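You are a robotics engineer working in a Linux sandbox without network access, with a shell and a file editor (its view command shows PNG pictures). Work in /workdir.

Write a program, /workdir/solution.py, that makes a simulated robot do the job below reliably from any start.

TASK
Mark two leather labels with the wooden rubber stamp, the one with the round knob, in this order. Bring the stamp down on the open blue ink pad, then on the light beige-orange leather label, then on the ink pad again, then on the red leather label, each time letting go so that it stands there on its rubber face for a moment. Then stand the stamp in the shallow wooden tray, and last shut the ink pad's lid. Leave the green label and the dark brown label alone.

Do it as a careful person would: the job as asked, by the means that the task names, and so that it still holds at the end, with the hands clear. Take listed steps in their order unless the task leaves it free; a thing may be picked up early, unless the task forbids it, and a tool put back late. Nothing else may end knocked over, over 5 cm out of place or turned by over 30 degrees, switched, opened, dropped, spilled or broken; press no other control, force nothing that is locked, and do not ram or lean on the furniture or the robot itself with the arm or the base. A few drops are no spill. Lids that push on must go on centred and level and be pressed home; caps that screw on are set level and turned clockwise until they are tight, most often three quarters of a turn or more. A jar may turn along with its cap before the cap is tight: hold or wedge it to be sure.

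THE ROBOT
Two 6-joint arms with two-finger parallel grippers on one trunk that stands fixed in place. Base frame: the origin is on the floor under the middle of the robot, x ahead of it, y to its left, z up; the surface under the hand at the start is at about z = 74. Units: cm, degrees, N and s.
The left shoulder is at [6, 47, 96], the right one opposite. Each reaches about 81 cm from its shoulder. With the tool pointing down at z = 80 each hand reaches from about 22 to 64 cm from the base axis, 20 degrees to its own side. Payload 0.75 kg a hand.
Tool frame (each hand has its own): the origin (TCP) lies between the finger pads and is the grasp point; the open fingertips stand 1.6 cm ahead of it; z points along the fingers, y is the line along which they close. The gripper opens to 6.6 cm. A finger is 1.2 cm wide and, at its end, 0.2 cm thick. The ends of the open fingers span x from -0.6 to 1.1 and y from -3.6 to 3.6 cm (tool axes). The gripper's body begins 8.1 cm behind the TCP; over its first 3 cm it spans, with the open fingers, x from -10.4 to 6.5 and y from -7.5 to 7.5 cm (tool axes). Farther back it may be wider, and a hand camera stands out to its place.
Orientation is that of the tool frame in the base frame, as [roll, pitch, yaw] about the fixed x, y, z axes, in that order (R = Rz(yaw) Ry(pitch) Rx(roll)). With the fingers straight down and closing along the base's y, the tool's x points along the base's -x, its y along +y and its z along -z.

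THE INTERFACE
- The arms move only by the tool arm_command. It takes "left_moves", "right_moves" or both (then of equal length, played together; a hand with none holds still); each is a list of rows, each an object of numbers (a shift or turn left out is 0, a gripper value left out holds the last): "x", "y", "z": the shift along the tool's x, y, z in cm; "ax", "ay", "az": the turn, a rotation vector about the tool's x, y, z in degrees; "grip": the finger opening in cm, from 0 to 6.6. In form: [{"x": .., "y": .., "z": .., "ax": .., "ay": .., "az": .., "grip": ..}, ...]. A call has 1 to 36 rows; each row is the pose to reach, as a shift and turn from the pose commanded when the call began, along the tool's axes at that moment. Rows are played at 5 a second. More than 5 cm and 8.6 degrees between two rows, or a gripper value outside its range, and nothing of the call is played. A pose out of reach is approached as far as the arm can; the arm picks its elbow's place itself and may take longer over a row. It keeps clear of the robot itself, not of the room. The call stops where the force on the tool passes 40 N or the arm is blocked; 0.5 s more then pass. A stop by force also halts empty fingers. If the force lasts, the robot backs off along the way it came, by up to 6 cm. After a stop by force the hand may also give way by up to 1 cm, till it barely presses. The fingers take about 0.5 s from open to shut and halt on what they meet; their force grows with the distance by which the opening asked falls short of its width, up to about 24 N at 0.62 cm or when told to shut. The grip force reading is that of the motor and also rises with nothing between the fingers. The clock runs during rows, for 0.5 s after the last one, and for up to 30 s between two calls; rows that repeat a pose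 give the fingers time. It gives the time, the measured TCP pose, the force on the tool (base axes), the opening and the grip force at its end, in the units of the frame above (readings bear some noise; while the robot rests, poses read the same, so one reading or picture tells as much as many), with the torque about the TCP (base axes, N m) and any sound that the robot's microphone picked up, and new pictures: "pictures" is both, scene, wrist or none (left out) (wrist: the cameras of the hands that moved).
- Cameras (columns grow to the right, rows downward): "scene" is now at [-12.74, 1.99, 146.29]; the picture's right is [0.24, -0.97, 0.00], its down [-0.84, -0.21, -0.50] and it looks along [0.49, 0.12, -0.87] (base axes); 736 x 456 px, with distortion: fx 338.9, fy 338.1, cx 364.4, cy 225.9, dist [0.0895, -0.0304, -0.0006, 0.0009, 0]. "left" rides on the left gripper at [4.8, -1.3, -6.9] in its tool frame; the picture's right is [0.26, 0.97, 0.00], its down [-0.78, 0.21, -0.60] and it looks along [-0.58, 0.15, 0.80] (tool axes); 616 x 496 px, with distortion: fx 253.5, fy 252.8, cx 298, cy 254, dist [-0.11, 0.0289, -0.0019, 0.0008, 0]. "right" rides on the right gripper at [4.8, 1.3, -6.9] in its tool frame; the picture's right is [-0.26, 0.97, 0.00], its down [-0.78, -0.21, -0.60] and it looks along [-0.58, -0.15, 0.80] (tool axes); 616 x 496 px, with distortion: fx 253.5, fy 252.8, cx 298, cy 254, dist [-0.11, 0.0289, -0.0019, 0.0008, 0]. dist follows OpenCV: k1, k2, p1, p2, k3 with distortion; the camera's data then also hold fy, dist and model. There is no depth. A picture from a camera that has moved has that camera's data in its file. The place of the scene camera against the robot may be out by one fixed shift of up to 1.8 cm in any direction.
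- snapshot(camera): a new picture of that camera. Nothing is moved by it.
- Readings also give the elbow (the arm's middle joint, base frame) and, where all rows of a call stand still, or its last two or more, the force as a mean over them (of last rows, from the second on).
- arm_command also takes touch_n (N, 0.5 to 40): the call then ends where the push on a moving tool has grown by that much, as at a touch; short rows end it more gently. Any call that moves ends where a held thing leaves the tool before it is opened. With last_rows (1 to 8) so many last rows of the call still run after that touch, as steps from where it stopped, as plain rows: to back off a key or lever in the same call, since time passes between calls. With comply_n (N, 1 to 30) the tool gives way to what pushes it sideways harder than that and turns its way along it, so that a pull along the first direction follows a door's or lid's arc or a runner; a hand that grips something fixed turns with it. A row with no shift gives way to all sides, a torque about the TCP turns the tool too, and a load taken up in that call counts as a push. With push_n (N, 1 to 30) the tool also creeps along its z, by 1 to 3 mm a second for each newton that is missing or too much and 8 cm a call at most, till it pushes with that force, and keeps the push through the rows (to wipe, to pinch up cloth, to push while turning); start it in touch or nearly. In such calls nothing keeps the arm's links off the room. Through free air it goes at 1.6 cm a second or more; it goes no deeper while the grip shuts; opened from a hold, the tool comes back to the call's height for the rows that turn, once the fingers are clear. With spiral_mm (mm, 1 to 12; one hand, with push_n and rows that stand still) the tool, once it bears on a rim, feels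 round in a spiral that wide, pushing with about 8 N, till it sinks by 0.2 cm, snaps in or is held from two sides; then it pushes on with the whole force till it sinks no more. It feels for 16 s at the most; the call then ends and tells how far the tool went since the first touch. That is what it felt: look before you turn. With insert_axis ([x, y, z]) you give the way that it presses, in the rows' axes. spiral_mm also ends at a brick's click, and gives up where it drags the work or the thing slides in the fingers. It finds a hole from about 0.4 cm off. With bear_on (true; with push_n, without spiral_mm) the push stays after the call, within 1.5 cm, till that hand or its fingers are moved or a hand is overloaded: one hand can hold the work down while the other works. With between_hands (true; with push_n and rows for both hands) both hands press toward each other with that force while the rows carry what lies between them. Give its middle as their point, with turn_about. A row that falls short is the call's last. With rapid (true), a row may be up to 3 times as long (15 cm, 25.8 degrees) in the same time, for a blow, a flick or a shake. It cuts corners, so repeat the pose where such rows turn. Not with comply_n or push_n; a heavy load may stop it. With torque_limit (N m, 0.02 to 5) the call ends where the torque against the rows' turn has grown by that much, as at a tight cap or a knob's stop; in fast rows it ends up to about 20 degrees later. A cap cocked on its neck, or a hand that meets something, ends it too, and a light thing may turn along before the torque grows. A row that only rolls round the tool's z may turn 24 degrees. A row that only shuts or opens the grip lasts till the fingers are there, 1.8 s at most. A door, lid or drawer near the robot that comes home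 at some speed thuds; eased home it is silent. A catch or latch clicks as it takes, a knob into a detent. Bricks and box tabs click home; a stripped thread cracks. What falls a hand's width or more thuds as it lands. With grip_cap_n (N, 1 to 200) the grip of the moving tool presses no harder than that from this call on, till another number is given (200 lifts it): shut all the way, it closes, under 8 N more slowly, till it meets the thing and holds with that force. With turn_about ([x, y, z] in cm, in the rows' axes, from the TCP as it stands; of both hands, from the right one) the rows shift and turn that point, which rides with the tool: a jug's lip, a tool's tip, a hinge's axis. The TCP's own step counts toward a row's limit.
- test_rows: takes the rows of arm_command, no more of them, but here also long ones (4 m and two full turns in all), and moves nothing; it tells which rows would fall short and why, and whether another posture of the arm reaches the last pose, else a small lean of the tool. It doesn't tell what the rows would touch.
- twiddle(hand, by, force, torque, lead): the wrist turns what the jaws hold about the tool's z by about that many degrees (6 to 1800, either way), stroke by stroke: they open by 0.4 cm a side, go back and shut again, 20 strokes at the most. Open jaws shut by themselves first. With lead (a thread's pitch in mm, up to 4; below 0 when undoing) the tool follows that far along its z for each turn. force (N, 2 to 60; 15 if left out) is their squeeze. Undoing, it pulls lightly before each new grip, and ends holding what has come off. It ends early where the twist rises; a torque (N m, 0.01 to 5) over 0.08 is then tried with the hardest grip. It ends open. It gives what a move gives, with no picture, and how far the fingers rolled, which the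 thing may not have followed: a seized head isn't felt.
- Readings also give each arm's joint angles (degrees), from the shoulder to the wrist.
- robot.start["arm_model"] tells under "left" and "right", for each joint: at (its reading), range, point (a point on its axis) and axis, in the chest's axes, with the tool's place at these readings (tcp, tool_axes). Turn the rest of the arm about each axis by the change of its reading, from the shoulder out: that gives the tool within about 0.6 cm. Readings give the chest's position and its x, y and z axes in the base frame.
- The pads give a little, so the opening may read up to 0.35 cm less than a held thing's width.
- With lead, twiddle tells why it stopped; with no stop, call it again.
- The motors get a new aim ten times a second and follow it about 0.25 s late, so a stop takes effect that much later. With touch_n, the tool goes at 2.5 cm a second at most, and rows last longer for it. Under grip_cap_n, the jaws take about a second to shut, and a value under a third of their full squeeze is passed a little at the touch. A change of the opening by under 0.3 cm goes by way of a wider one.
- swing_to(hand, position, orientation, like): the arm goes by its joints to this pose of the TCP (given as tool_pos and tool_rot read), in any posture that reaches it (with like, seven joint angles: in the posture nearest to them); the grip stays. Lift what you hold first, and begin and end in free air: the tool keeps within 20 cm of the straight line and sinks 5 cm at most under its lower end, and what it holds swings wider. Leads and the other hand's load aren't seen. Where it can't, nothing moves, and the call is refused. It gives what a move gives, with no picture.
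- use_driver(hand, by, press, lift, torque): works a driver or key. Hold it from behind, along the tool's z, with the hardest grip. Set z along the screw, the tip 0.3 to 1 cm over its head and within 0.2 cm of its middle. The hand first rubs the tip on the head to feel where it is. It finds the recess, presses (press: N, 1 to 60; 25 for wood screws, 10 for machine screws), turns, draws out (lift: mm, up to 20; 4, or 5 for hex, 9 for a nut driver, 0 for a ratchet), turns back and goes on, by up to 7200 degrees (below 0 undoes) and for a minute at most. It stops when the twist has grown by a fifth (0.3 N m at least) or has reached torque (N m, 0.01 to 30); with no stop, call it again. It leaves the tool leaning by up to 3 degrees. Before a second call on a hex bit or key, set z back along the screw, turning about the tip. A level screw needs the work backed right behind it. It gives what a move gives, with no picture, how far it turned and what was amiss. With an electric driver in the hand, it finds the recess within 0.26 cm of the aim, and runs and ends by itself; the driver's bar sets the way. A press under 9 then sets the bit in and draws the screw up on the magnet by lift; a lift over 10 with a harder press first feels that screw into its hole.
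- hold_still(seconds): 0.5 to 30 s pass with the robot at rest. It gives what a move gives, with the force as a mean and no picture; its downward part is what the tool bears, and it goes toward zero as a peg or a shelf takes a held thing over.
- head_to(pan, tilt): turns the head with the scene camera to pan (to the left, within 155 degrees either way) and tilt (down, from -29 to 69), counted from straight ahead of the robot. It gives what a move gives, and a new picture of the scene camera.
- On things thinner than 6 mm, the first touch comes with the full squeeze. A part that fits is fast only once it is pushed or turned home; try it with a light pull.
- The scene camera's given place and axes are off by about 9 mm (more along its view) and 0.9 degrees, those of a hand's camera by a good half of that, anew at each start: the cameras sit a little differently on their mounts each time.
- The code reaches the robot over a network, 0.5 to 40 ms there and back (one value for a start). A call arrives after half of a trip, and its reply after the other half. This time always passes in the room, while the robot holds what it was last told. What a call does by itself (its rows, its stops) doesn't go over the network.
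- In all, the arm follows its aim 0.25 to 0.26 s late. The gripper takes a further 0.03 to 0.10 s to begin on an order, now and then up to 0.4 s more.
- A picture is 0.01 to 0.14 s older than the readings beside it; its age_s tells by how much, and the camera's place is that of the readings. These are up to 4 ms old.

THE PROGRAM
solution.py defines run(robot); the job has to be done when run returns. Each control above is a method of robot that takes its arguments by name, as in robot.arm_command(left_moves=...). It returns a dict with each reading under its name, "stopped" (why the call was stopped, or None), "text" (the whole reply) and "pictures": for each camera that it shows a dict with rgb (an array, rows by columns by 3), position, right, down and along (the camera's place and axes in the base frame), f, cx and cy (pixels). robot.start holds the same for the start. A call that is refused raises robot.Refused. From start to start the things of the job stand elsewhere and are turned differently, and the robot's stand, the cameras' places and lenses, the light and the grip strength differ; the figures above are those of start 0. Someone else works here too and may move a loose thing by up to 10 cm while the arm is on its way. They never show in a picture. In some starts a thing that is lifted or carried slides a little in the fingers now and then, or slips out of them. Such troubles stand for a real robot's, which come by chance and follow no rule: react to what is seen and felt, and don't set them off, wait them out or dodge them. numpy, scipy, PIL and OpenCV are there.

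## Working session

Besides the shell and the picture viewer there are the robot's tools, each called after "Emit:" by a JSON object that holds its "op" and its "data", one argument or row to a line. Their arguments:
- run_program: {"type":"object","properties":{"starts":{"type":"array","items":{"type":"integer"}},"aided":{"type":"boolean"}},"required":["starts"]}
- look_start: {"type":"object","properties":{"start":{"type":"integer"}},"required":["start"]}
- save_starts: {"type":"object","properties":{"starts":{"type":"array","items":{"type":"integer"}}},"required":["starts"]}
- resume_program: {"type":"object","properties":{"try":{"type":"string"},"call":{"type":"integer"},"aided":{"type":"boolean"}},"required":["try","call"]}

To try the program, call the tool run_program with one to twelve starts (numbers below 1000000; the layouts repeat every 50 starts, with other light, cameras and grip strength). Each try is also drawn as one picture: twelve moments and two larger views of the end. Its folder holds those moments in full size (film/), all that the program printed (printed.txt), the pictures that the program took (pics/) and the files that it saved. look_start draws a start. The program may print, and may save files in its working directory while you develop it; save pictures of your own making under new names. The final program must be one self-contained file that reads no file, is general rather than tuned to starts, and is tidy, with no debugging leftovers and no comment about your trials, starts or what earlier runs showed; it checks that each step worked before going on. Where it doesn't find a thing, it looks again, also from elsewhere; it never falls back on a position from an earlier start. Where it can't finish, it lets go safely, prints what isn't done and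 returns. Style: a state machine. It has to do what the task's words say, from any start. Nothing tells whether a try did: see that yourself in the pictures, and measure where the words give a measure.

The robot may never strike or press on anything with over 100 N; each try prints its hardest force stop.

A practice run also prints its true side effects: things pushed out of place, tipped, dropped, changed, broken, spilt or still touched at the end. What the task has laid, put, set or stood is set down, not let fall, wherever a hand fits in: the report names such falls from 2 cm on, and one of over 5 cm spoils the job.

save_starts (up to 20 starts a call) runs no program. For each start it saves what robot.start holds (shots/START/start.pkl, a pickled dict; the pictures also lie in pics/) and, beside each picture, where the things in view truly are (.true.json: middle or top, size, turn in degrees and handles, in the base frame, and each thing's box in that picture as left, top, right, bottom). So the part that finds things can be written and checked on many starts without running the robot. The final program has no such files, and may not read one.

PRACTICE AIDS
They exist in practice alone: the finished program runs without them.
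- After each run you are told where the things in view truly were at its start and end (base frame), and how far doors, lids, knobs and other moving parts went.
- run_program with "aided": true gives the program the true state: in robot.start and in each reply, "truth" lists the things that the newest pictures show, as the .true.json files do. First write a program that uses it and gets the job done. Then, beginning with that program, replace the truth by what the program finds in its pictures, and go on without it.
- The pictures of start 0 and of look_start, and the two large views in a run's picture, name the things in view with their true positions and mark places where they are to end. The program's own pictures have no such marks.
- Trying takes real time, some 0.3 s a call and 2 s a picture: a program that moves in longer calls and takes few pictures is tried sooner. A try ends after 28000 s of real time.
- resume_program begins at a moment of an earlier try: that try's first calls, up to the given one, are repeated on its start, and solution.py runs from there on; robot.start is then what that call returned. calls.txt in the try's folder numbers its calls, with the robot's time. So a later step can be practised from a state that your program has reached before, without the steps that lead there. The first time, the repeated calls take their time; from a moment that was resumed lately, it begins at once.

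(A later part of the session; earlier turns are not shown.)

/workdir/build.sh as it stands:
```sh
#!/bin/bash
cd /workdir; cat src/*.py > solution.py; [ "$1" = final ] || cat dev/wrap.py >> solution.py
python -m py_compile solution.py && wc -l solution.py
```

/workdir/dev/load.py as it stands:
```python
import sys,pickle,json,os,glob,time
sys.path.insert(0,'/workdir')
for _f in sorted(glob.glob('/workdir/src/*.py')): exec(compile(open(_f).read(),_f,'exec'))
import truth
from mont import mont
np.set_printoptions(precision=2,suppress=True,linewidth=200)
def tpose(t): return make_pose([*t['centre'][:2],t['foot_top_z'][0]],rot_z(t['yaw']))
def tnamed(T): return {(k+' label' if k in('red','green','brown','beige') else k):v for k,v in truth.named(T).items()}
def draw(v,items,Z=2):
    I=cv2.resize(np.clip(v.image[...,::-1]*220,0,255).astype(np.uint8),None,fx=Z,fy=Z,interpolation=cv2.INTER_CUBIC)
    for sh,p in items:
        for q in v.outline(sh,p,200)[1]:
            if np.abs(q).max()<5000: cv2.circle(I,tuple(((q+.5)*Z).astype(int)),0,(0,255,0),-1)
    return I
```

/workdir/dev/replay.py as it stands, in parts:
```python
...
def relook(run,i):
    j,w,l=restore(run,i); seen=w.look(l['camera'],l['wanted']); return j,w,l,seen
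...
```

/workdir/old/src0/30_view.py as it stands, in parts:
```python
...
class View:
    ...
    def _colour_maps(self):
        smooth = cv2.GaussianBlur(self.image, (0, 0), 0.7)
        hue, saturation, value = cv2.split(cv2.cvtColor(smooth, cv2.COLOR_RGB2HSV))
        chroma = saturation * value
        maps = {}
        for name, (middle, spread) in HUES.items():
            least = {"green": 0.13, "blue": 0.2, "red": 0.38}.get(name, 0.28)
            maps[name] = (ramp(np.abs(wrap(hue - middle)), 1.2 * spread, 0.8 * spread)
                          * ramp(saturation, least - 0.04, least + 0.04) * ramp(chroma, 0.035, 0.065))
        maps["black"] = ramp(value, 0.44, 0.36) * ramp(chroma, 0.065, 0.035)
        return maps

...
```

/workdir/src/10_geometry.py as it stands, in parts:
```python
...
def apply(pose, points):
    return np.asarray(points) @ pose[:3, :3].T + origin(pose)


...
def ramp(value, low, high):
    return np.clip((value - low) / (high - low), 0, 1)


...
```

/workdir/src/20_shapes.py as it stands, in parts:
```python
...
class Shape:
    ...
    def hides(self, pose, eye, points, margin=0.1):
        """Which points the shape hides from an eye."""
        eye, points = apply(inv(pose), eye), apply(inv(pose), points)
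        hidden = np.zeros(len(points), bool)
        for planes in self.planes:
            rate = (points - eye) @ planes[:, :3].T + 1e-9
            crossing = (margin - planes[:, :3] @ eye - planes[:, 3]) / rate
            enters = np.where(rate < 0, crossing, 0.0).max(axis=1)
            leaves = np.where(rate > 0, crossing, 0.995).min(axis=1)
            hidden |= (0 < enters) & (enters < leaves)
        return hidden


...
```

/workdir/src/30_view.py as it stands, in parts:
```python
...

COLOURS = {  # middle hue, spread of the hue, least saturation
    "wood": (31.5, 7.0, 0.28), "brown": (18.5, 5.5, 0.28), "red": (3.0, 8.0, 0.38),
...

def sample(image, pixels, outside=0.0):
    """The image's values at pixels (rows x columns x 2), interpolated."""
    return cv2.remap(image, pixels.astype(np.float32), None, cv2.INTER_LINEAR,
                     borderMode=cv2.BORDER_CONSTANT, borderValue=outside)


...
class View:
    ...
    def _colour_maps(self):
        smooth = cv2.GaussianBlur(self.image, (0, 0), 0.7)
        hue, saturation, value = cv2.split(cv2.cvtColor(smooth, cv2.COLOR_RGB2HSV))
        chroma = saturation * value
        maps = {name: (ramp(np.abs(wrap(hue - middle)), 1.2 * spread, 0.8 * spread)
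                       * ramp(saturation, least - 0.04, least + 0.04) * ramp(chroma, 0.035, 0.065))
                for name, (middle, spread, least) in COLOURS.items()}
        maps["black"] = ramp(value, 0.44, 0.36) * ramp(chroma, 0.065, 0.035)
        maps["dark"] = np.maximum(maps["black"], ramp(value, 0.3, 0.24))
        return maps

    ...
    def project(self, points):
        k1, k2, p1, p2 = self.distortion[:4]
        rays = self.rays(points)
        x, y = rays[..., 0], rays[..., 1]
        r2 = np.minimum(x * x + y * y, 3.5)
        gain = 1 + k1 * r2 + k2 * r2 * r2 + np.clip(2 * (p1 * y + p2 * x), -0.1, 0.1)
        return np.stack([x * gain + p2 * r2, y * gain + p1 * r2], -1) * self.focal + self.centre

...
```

View /workdir/view/a.png

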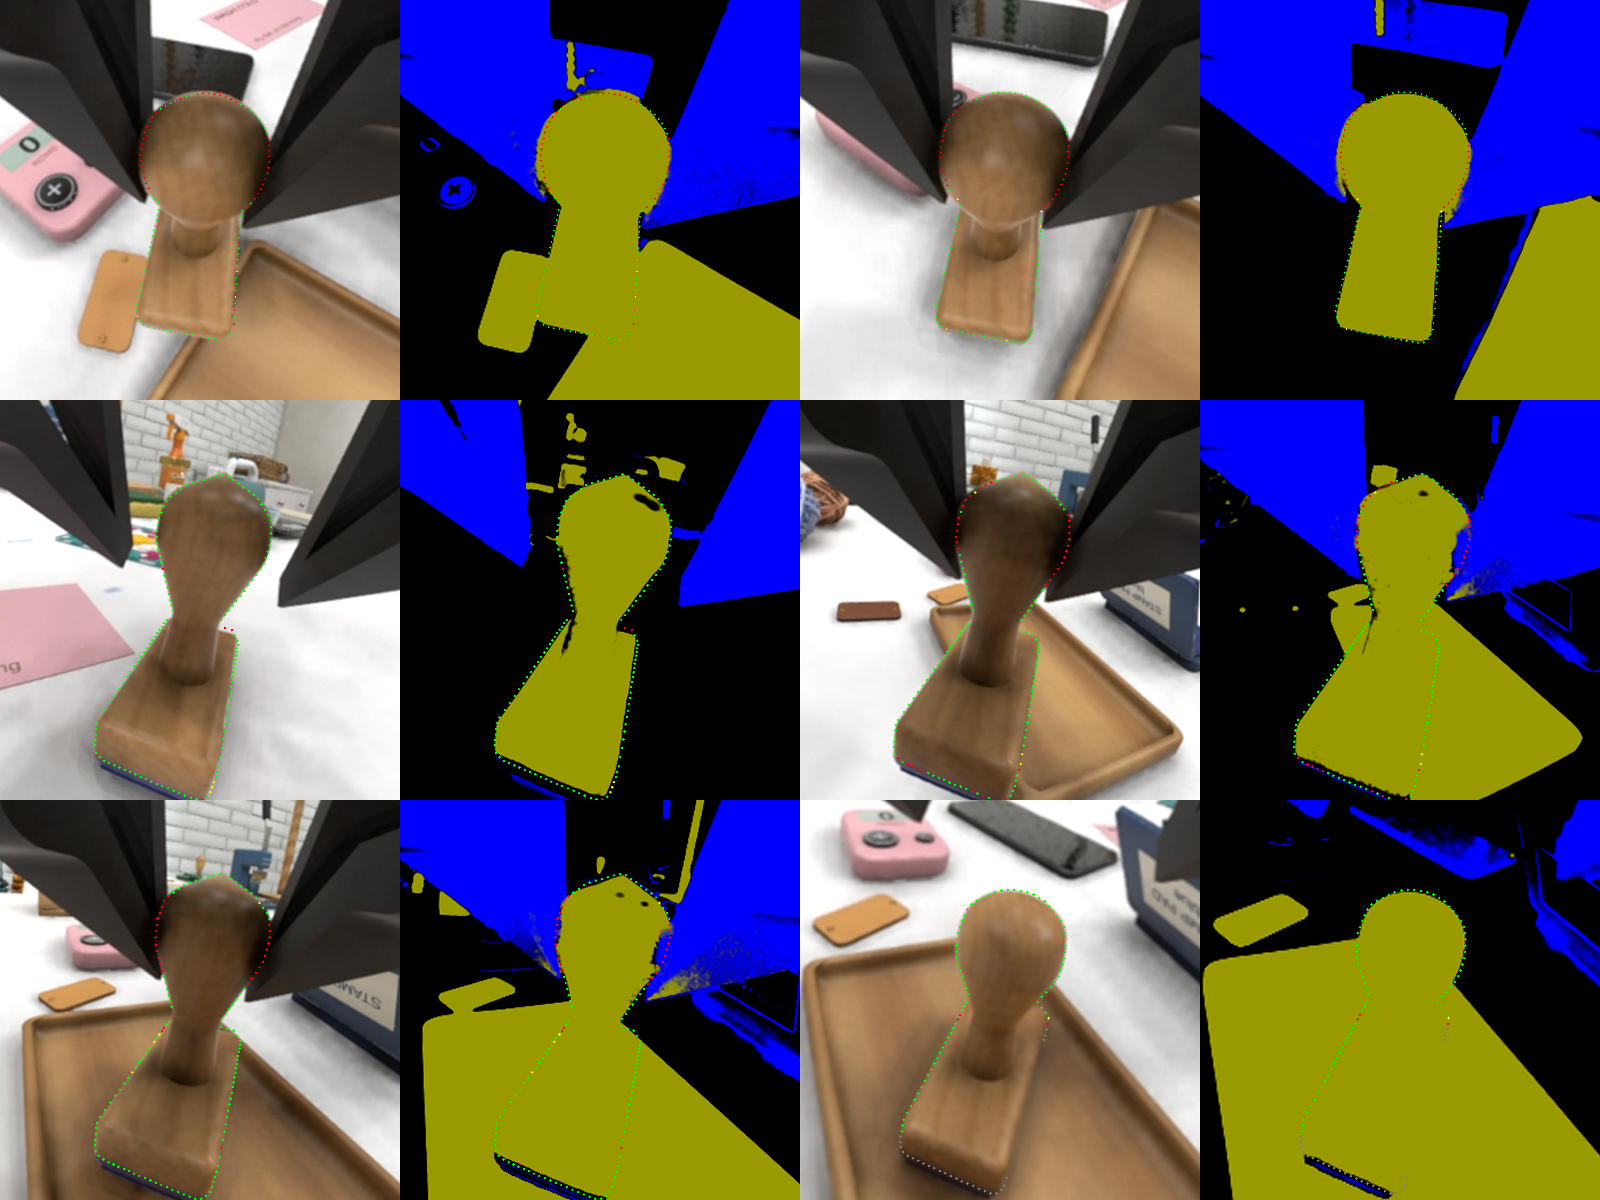

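```bash
cd /workdir && export OMP_NUM_THREADS=1 OPENBLAS_NUM_THREADS=1 && cat > dev/ed.py <<'E'
def sub(f,a,b):
    import glob
    f=glob.glob(f'/workdir/src/{f}*')[0] if '/' not in f else f
    s=open(f).read(); assert s.count(a)==1,(f,a,s.count(a)); open(f,'w').write(s.replace(a,b))
def cut(f,a,b,new):
    "replace from the start of a up to the start of b"
    import glob
    f=glob.glob(f'/workdir/src/{f}*')[0] if '/' not in f else f
    s=open(f).read(); assert s.count(a)==1,(a,s.count(a)); i=s.index(a); j=s.index(b,i+1) if b else len(s); open(f,'w').write(s[:i]+new+s[j:])
E
cat > snap.sh <<'E'
#!/bin/bash
mkdir -p /workdir/hist; cat /workdir/src/*.py > /workdir/hist/$(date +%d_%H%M)_$1.py
E
chmod +x snap.sh; ./snap.sh edges; python - <<'E'
from dev.ed import *
sub('20','''            leaves = np.where(rate > 0, crossing, 0.995).min(axis=1)
            hidden |= (0 < enters) & (enters < leaves)
''','''            leaves = np.where(rate > 0, crossing, 1.0).min(axis=1)
            hidden |= (0 < enters) & (enters < leaves) & (leaves < 1)
''')
E
python dev/t_edge.py pad 8:38 8:39 8:41 8:42 8:27 8:15
```

```text
8:38  pa6/68 tr7/92 gr7/100 br10/99 be8/82 st8/89
8:39  pa4/68 tr3/100 br10/100 be8/100 st8/95
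8:41  pa8/61 tr4/100 re5/97 gr8/100 br10/100 be10/100 st10/92
8:42  pa9/67 tr5/86 re10/100 gr10/100 br10/98 be10/100 S:st10/86
8:27  pa7/73 gr4/100 st9/97
8:15  pa3/0 tr3/100 br3/100 be10/100 st7/90
```

View /workdir/view/a.png

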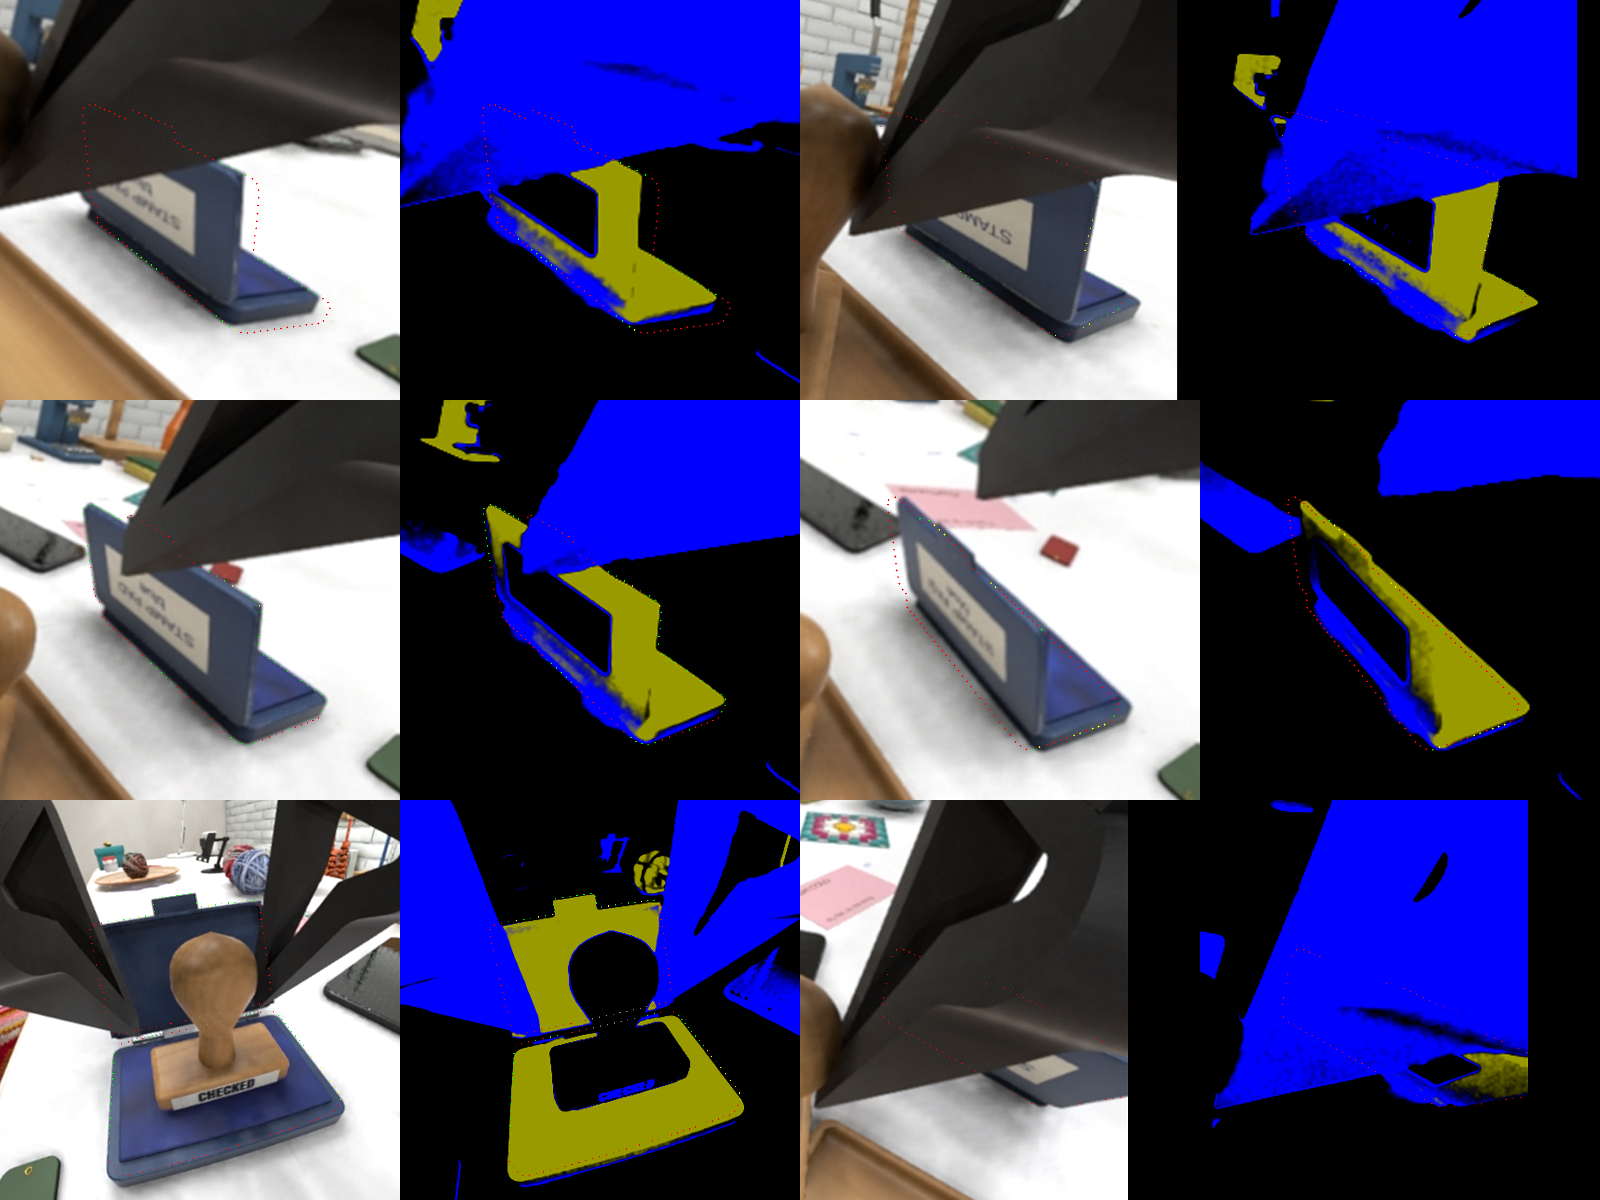

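```bash
cd /workdir && export OMP_NUM_THREADS=1 OPENBLAS_NUM_THREADS=1 && cat > /tmp/a.py <<'E'
exec(open('/workdir/dev/replay.py').read())
tiles=[]
for i in (38,39,41,42,27,26):
    j,w,l,seen=relook(8,i); v=w.views[l['camera']]
    sm=cv2.GaussianBlur(v.image,(0,0),1.0); d=(sm[...,2]-sm[...,0])/(sm.max(2)+.05)
    A=cv2.applyColorMap(np.clip(128+d*640,0,255).astype(np.uint8),cv2.COLORMAP_JET)
    I=np.clip(v.image[...,::-1]*260,0,255).astype(np.uint8).copy()
    arm=j.arms[l['camera']]; h=arm.shape
    for part in h.parts[:2]:
        for a in part:
            for b in part:
                for q in v.project(apply(arm.pose,np.linspace(a,b,60))):
                    if np.abs(q).max()<3000: cv2.circle(I,tuple(q.astype(int)),0,(0,255,0),-1)
    tiles+=[cv2.resize(x[::-1,::-1],(400,322)) for x in (I,A)]
cv2.imwrite('view/a.png',np.vstack([np.hstack(tiles[k:k+4]) for k in range(0,len(tiles),4)]))
E
python /tmp/a.py
```

```text
(no output)
```

View /workdir/view/a.png

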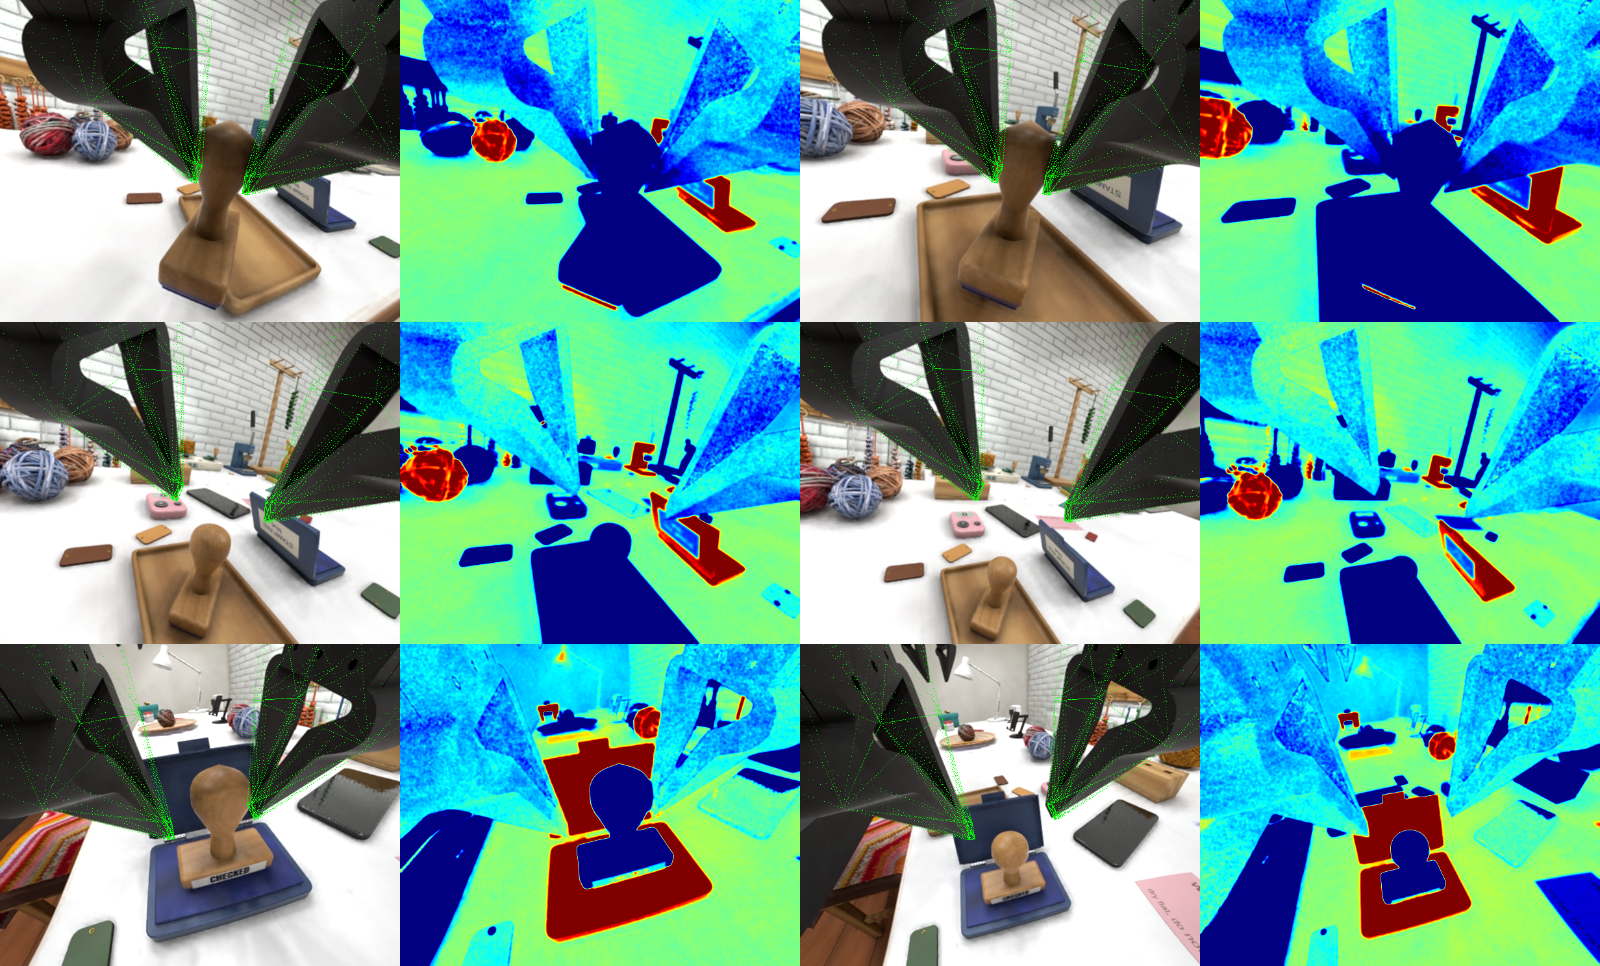

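```bash
cd /workdir && export OMP_NUM_THREADS=1 OPENBLAS_NUM_THREADS=1 && python - <<'E'
from dev.ed import *
cut('30','COLOURS = {','def sample','''HUES = {  # middle hue, spread of the hue, least saturation
    "wood": (31.0, 7.5, 0.28), "brown": (18.0, 5.0, 0.28), "red": (3.0, 8.0, 0.38), "green": (110.0, 40.0, 0.13),
}


''')
sub('30','COLOURS.items()','HUES.items()')
sub('30','''        maps["black"] = ramp(value, 0.44, 0.36) * ramp(chroma, 0.065, 0.035)
''','''        maps["blue"] = ramp((smooth[..., 2] - smooth[..., 0]) / (value + 0.05), 0.09, 0.15)
        maps["black"] = ramp(value, 0.44, 0.36) * ramp(chroma, 0.065, 0.035) * (1 - maps["blue"])
''')
E
python dev/t_edge.py pad 8:38 8:39 8:41 8:42 8:27 8:26; cat dev/t_world.py; cat dev/t_false.py
```

```text
8:38  pa6/90 tr7/90 gr7/100 br10/97 be8/80 st8/92
8:39  pa4/80 tr3/100 br10/99 be8/100 st8/94
8:41  pa8/94 tr4/100 re5/97 gr8/100 br10/99 be10/100 st10/91
8:42  pa9/89 tr5/86 re10/100 gr10/100 br10/95 be10/100 S:st10/86
8:27  pa7/93 gr4/100 st9/98
8:26  pa8/94 tr4/86 gr5/100 br10/100 be7/95 st10/99
exec(open('/workdir/dev/load.py').read())
class Fake:
    Refused=KeyError
    def __init__(s,d): s.start=d
    def snapshot(s,camera): return {'pictures':{camera:s.start['pictures'][camera]}}
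def make(s):
    j=Job(Fake(truth.start(s))); w=j.world; seen=[]
    for c in CAMERAS: seen.append(''.join(n[:2] for n in sorted(w.look(c,set(SHAPES)-w.known))))
    return j,seen
if __name__=='__main__':
  for s in map(int,sys.argv[1:]) if sys.argv[1:] else truth.starts():
    t0=time.time(); j,seen=make(s); w=j.world; N=tnamed(truth.things(s)); line=f'{s:2d} {seen}'.ljust(52)
    for k in SHAPES:
        if k in w.known and k in N:
            df=difference(w.pose(k),tpose(N[k])); line+=f' {k[:2]} {norm(df[:3]):.1f},{wrap(df[5],180):2.0f}'
        else: line+=f' {k[:2]} {"?" if k in w.known else "-"}     '
    print(line,*[w.mount_errors.get(h) for h in SIDES],f'{time.time()-t0:.1f}s',flush=True)
    mont([draw(w.views[c],w.things(),1) for c in CAMERAS],f'view/w{s}.png',3,1,CAMERAS)
__name__='x'; exec(open('/workdir/dev/t_world.py').read())
for s in truth.starts()[int(sys.argv[1])::2]:
    j,seen=make(s); w=j.world; line=f'{s}'
    for c in CAMERAS:
        for k in ('pad','tray','stamp','red label','beige label'):
            p=origin(w.pose(k)); tiles=TILES[norm((TILES-p)[:,:2],axis=1)>10]
            for ri,r in enumerate(w.STAMP_RESTS if k=='stamp' else [(360 if k=='pad' else 180,)]):
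                fr=w._freedom(c,1,1 if c=='scene' else 8,15) if k=='stamp' else w._freedom(c,.3,.5,15)
                m=seek(w.views[c],SHAPES[k],tiles,stances(*r),fr,w.things(k))
                if m.visible>.45 and merit(m)>.6 and norm(origin(m.pose)-p)>8: line+=f' | {c} {k[:3]}{ri} v{m.visible:.2f} s{m.support:.2f} m{merit(m):.2f} {origin(m.pose).round()} {lean(m.pose[:3,2]):.0f}'
    print(line,flush=True)
```

View /workdir/view/a.png

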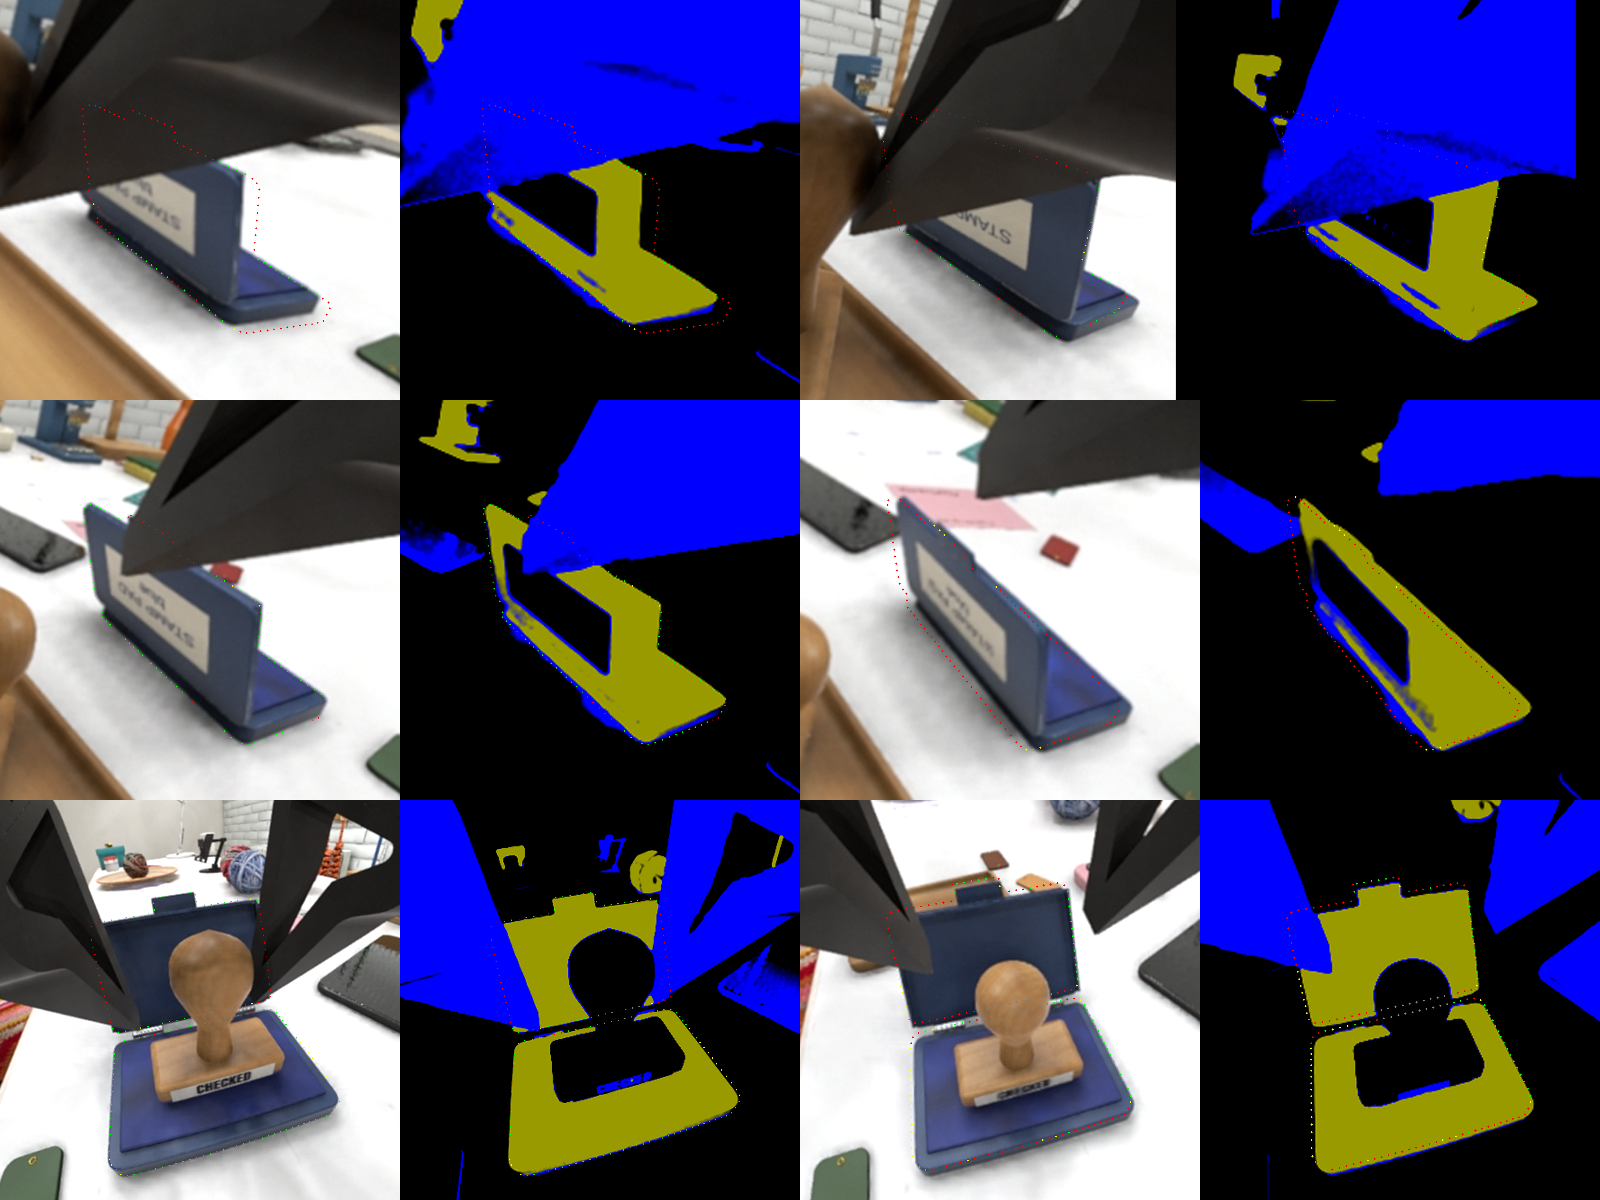

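```bash
cd /workdir && export OMP_NUM_THREADS=1 OPENBLAS_NUM_THREADS=1 && (python dev/t_world.py $(seq 0 18) > /tmp/w1 & python dev/t_world.py $(seq 19 37) > /tmp/w2; wait); cat /tmp/w1 /tmp/w2 | cut -c1-3,53-130; ./build.sh
```

```text
 0 ] pa 0.5, 1 tr 0.3,-0 st 0.4, 1 re 0.5, 0 gr 0.4, 0 br 0.4, 0 be 0.4, 0 [-0.05
 1  pa 0.5,-0 tr 0.6, 0 st 0.5,-0 re 0.5,-1 gr 0.6,-0 br 0.7,-0 be 0.6, 0 [-0.31 
 2  pa 0.3,-1 tr 0.4,-1 st 0.3,-2 re 0.1,-1 gr -      br 0.5,-0 be 0.3,-0 [-0.15 
 3  pa 0.3,-1 tr 0.4,-1 st 0.6,-0 re 0.3,-1 gr 0.4,-1 br 0.3,-1 be 0.2,-0 [-0.13 
 4  pa 0.3,-1 tr 0.3,-0 st 0.2,-1 re 0.2,-0 gr 0.3,-0 br 0.4,-0 be 0.3,-0 [ 0.06 
 5  pa 0.6, 1 tr 0.7, 2 st 0.9, 1 re 0.9, 0 gr 0.7, 1 br 0.4, 1 be 0.4, 1 [-0.48 
 6  pa 0.4, 0 tr 0.1, 0 st 0.5,-0 re 1.0, 0 gr 0.3, 1 br 0.3, 1 be 0.3, 1 [-0.01 
 7  pa 0.3, 1 tr 0.2, 0 st 0.8,-0 re 0.4, 0 gr 0.4, 0 br 0.1, 1 be 0.2, 0 [-0.79 
 8  pa 0.9, 1 tr 0.6, 1 st 2.4, 1 re 1.3, 1 gr 0.9, 2 br 0.5, 1 be 0.7, 1 [0.12 0
 9 ttr'] pa 0.6, 0 tr 0.6, 0 st 0.8, 1 re 0.8, 0 gr 0.6, 0 br 0.4, 0 be 0.5, 1 [ 
10  pa 0.4, 0 tr 0.4, 1 st 0.5,-0 re 0.4, 0 gr -      br 0.4, 1 be 0.5,-0 [-0.15 
11  pa 0.3,-0 tr 0.2,-0 st 0.4,-2 re 0.5, 0 gr 0.2,-1 br 0.2,-0 be 0.2, 0 [-0.14 
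12  pa 0.3,-0 tr 0.4,-0 st 0.2, 0 re 0.3,-1 gr 0.2,-1 br 0.5,-0 be 0.4, 0 [-0.06 
13  pa 0.3,-1 tr 0.2,-1 st 0.4,-0 re 0.4,-0 gr 0.4,-1 br 0.1,-0 be 0.1,-1 [-0.01 
14  pa 0.3,-1 tr 0.2,-1 st 1.5,-1 re 0.6,-1 gr ?      br 0.4,-1 be 0.1,-1 [-0.34 
15  pa 0.6, 1 tr 0.5,-0 st 0.5, 1 re 0.5,-0 gr 0.6,-0 br 0.6,-1 be 0.6,-0 [-0.24 
16  pa 0.4, 1 tr 0.3, 1 st 1.4, 0 re 0.8,-0 gr 0.6, 1 br 0.2, 0 be 0.3, 0 [ 0.51 
17  pa 0.4,-1 tr 0.5,-1 st 0.7,-0 re 0.4,-1 gr 0.4,-0 br 0.7,-0 be 0.7, 0 [-0.55 
18  pa 0.2, 0 tr 0.2, 0 st 0.4,-0 re 0.4,-0 gr 0.2,-0 br 0.2,-0 be 0.2,-0 [ 0.17 
19  pa 0.2,-0 tr 0.3,-0 st 0.3, 0 re 0.2,-0 gr 0.3,-1 br 0.5,-1 be 0.4,-1 [ 0.6  
20  pa 0.3, 0 tr 0.2, 0 st 0.6, 1 re 0.3, 1 gr 0.3, 0 br 0.1, 0 be 0.1, 0 [ 0.22 
21  pa 0.4,-1 tr ?      st 0.3,-1 re 0.6,-1 gr 0.3,-1 br 0.7,-0 be 0.6,-0 [ 0.73 
22  pa 0.6, 0 tr 0.5, 0 st 0.6,-0 re 0.7,-0 gr 0.6, 0 br 0.6, 0 be 0.7, 1 [ 0.76 
23  pa 0.0,-0 tr 0.1,-0 st 0.2,-1 re 0.2, 0 gr 0.1,-0 br 0.2,-0 be 0.1,-0 [0.16 0
24  pa 1.1, 0 tr ?      st 1.2, 0 re 0.8,-1 gr 0.9,-1 br 1.2, 0 be 1.2, 0 [ 0.76 
25  pa 0.6, 0 tr 0.6,-0 st 0.6,-0 re 0.5,-0 gr 0.5,-0 br 0.7,-0 be 0.6, 0 [-0.   
26  pa 0.5, 0 tr 0.4, 0 st 0.4,-0 re 0.5, 0 gr 0.4, 0 br 0.5, 0 be 0.4, 0 [-0.71 
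27 r'] pa 0.9, 0 tr 1.0, 0 st 1.0,-1 re 0.8,-0 gr 0.9,-0 br 1.3,-1 be 1.1,-1 [ 0.
28  pa 0.2, 1 tr 0.3, 1 st 0.3,-0 re 0.4, 1 gr 0.0, 1 br 0.5, 1 be 0.4, 1 [0.18 0
29 ] pa 0.2, 0 tr 0.1, 0 st 0.2,-0 re 0.2, 1 gr 0.1, 0 br 0.1, 0 be 0.1, 1 [ 0.34
30  pa 0.7, 1 tr 0.6, 0 st 0.9, 1 re 1.2,-0 gr 0.5, 1 br 0.8, 0 be 0.7, 1 [-0.07 
31  pa 0.2, 0 tr 0.4, 1 st 0.1, 1 re 0.2, 0 gr 0.1, 0 br 0.4, 0 be 0.3, 0 [-0.22 
32 ] pa 0.8, 0 tr 0.7,-0 st 0.8,-0 re 0.8, 0 gr 0.8, 0 br 0.7,-0 be 0.8,-0 [ 0.15
33  pa 0.4, 0 tr 0.3,-0 st 0.4,-1 re 0.4,-1 gr 0.3,-2 br 0.4,-0 be 0.4,-1 [-0.21 
34  pa 0.2, 0 tr 0.3,-0 st 0.1,-0 re 0.2,-0 gr 0.1,-0 br 0.4,-0 be 0.3, 0 [-0.2  
35  pa 0.7,-1 tr 0.7, 0 st 0.7,-1 re 0.6,-0 gr 0.7,-0 br 0.8, 0 be 0.8,-1 [0.14 0
36  pa 0.8, 0 tr 0.8,-0 st 0.7, 0 re 0.8,-1 gr -      br 1.1,-1 be 0.9,-1 [0.01 0
37  pa 0.2, 0 tr 0.1, 1 st 0.4, 1 re 0.3, 1 gr -      br 0.3, 1 be 0.2, 0 [-0.65 
1397 solution.py
```

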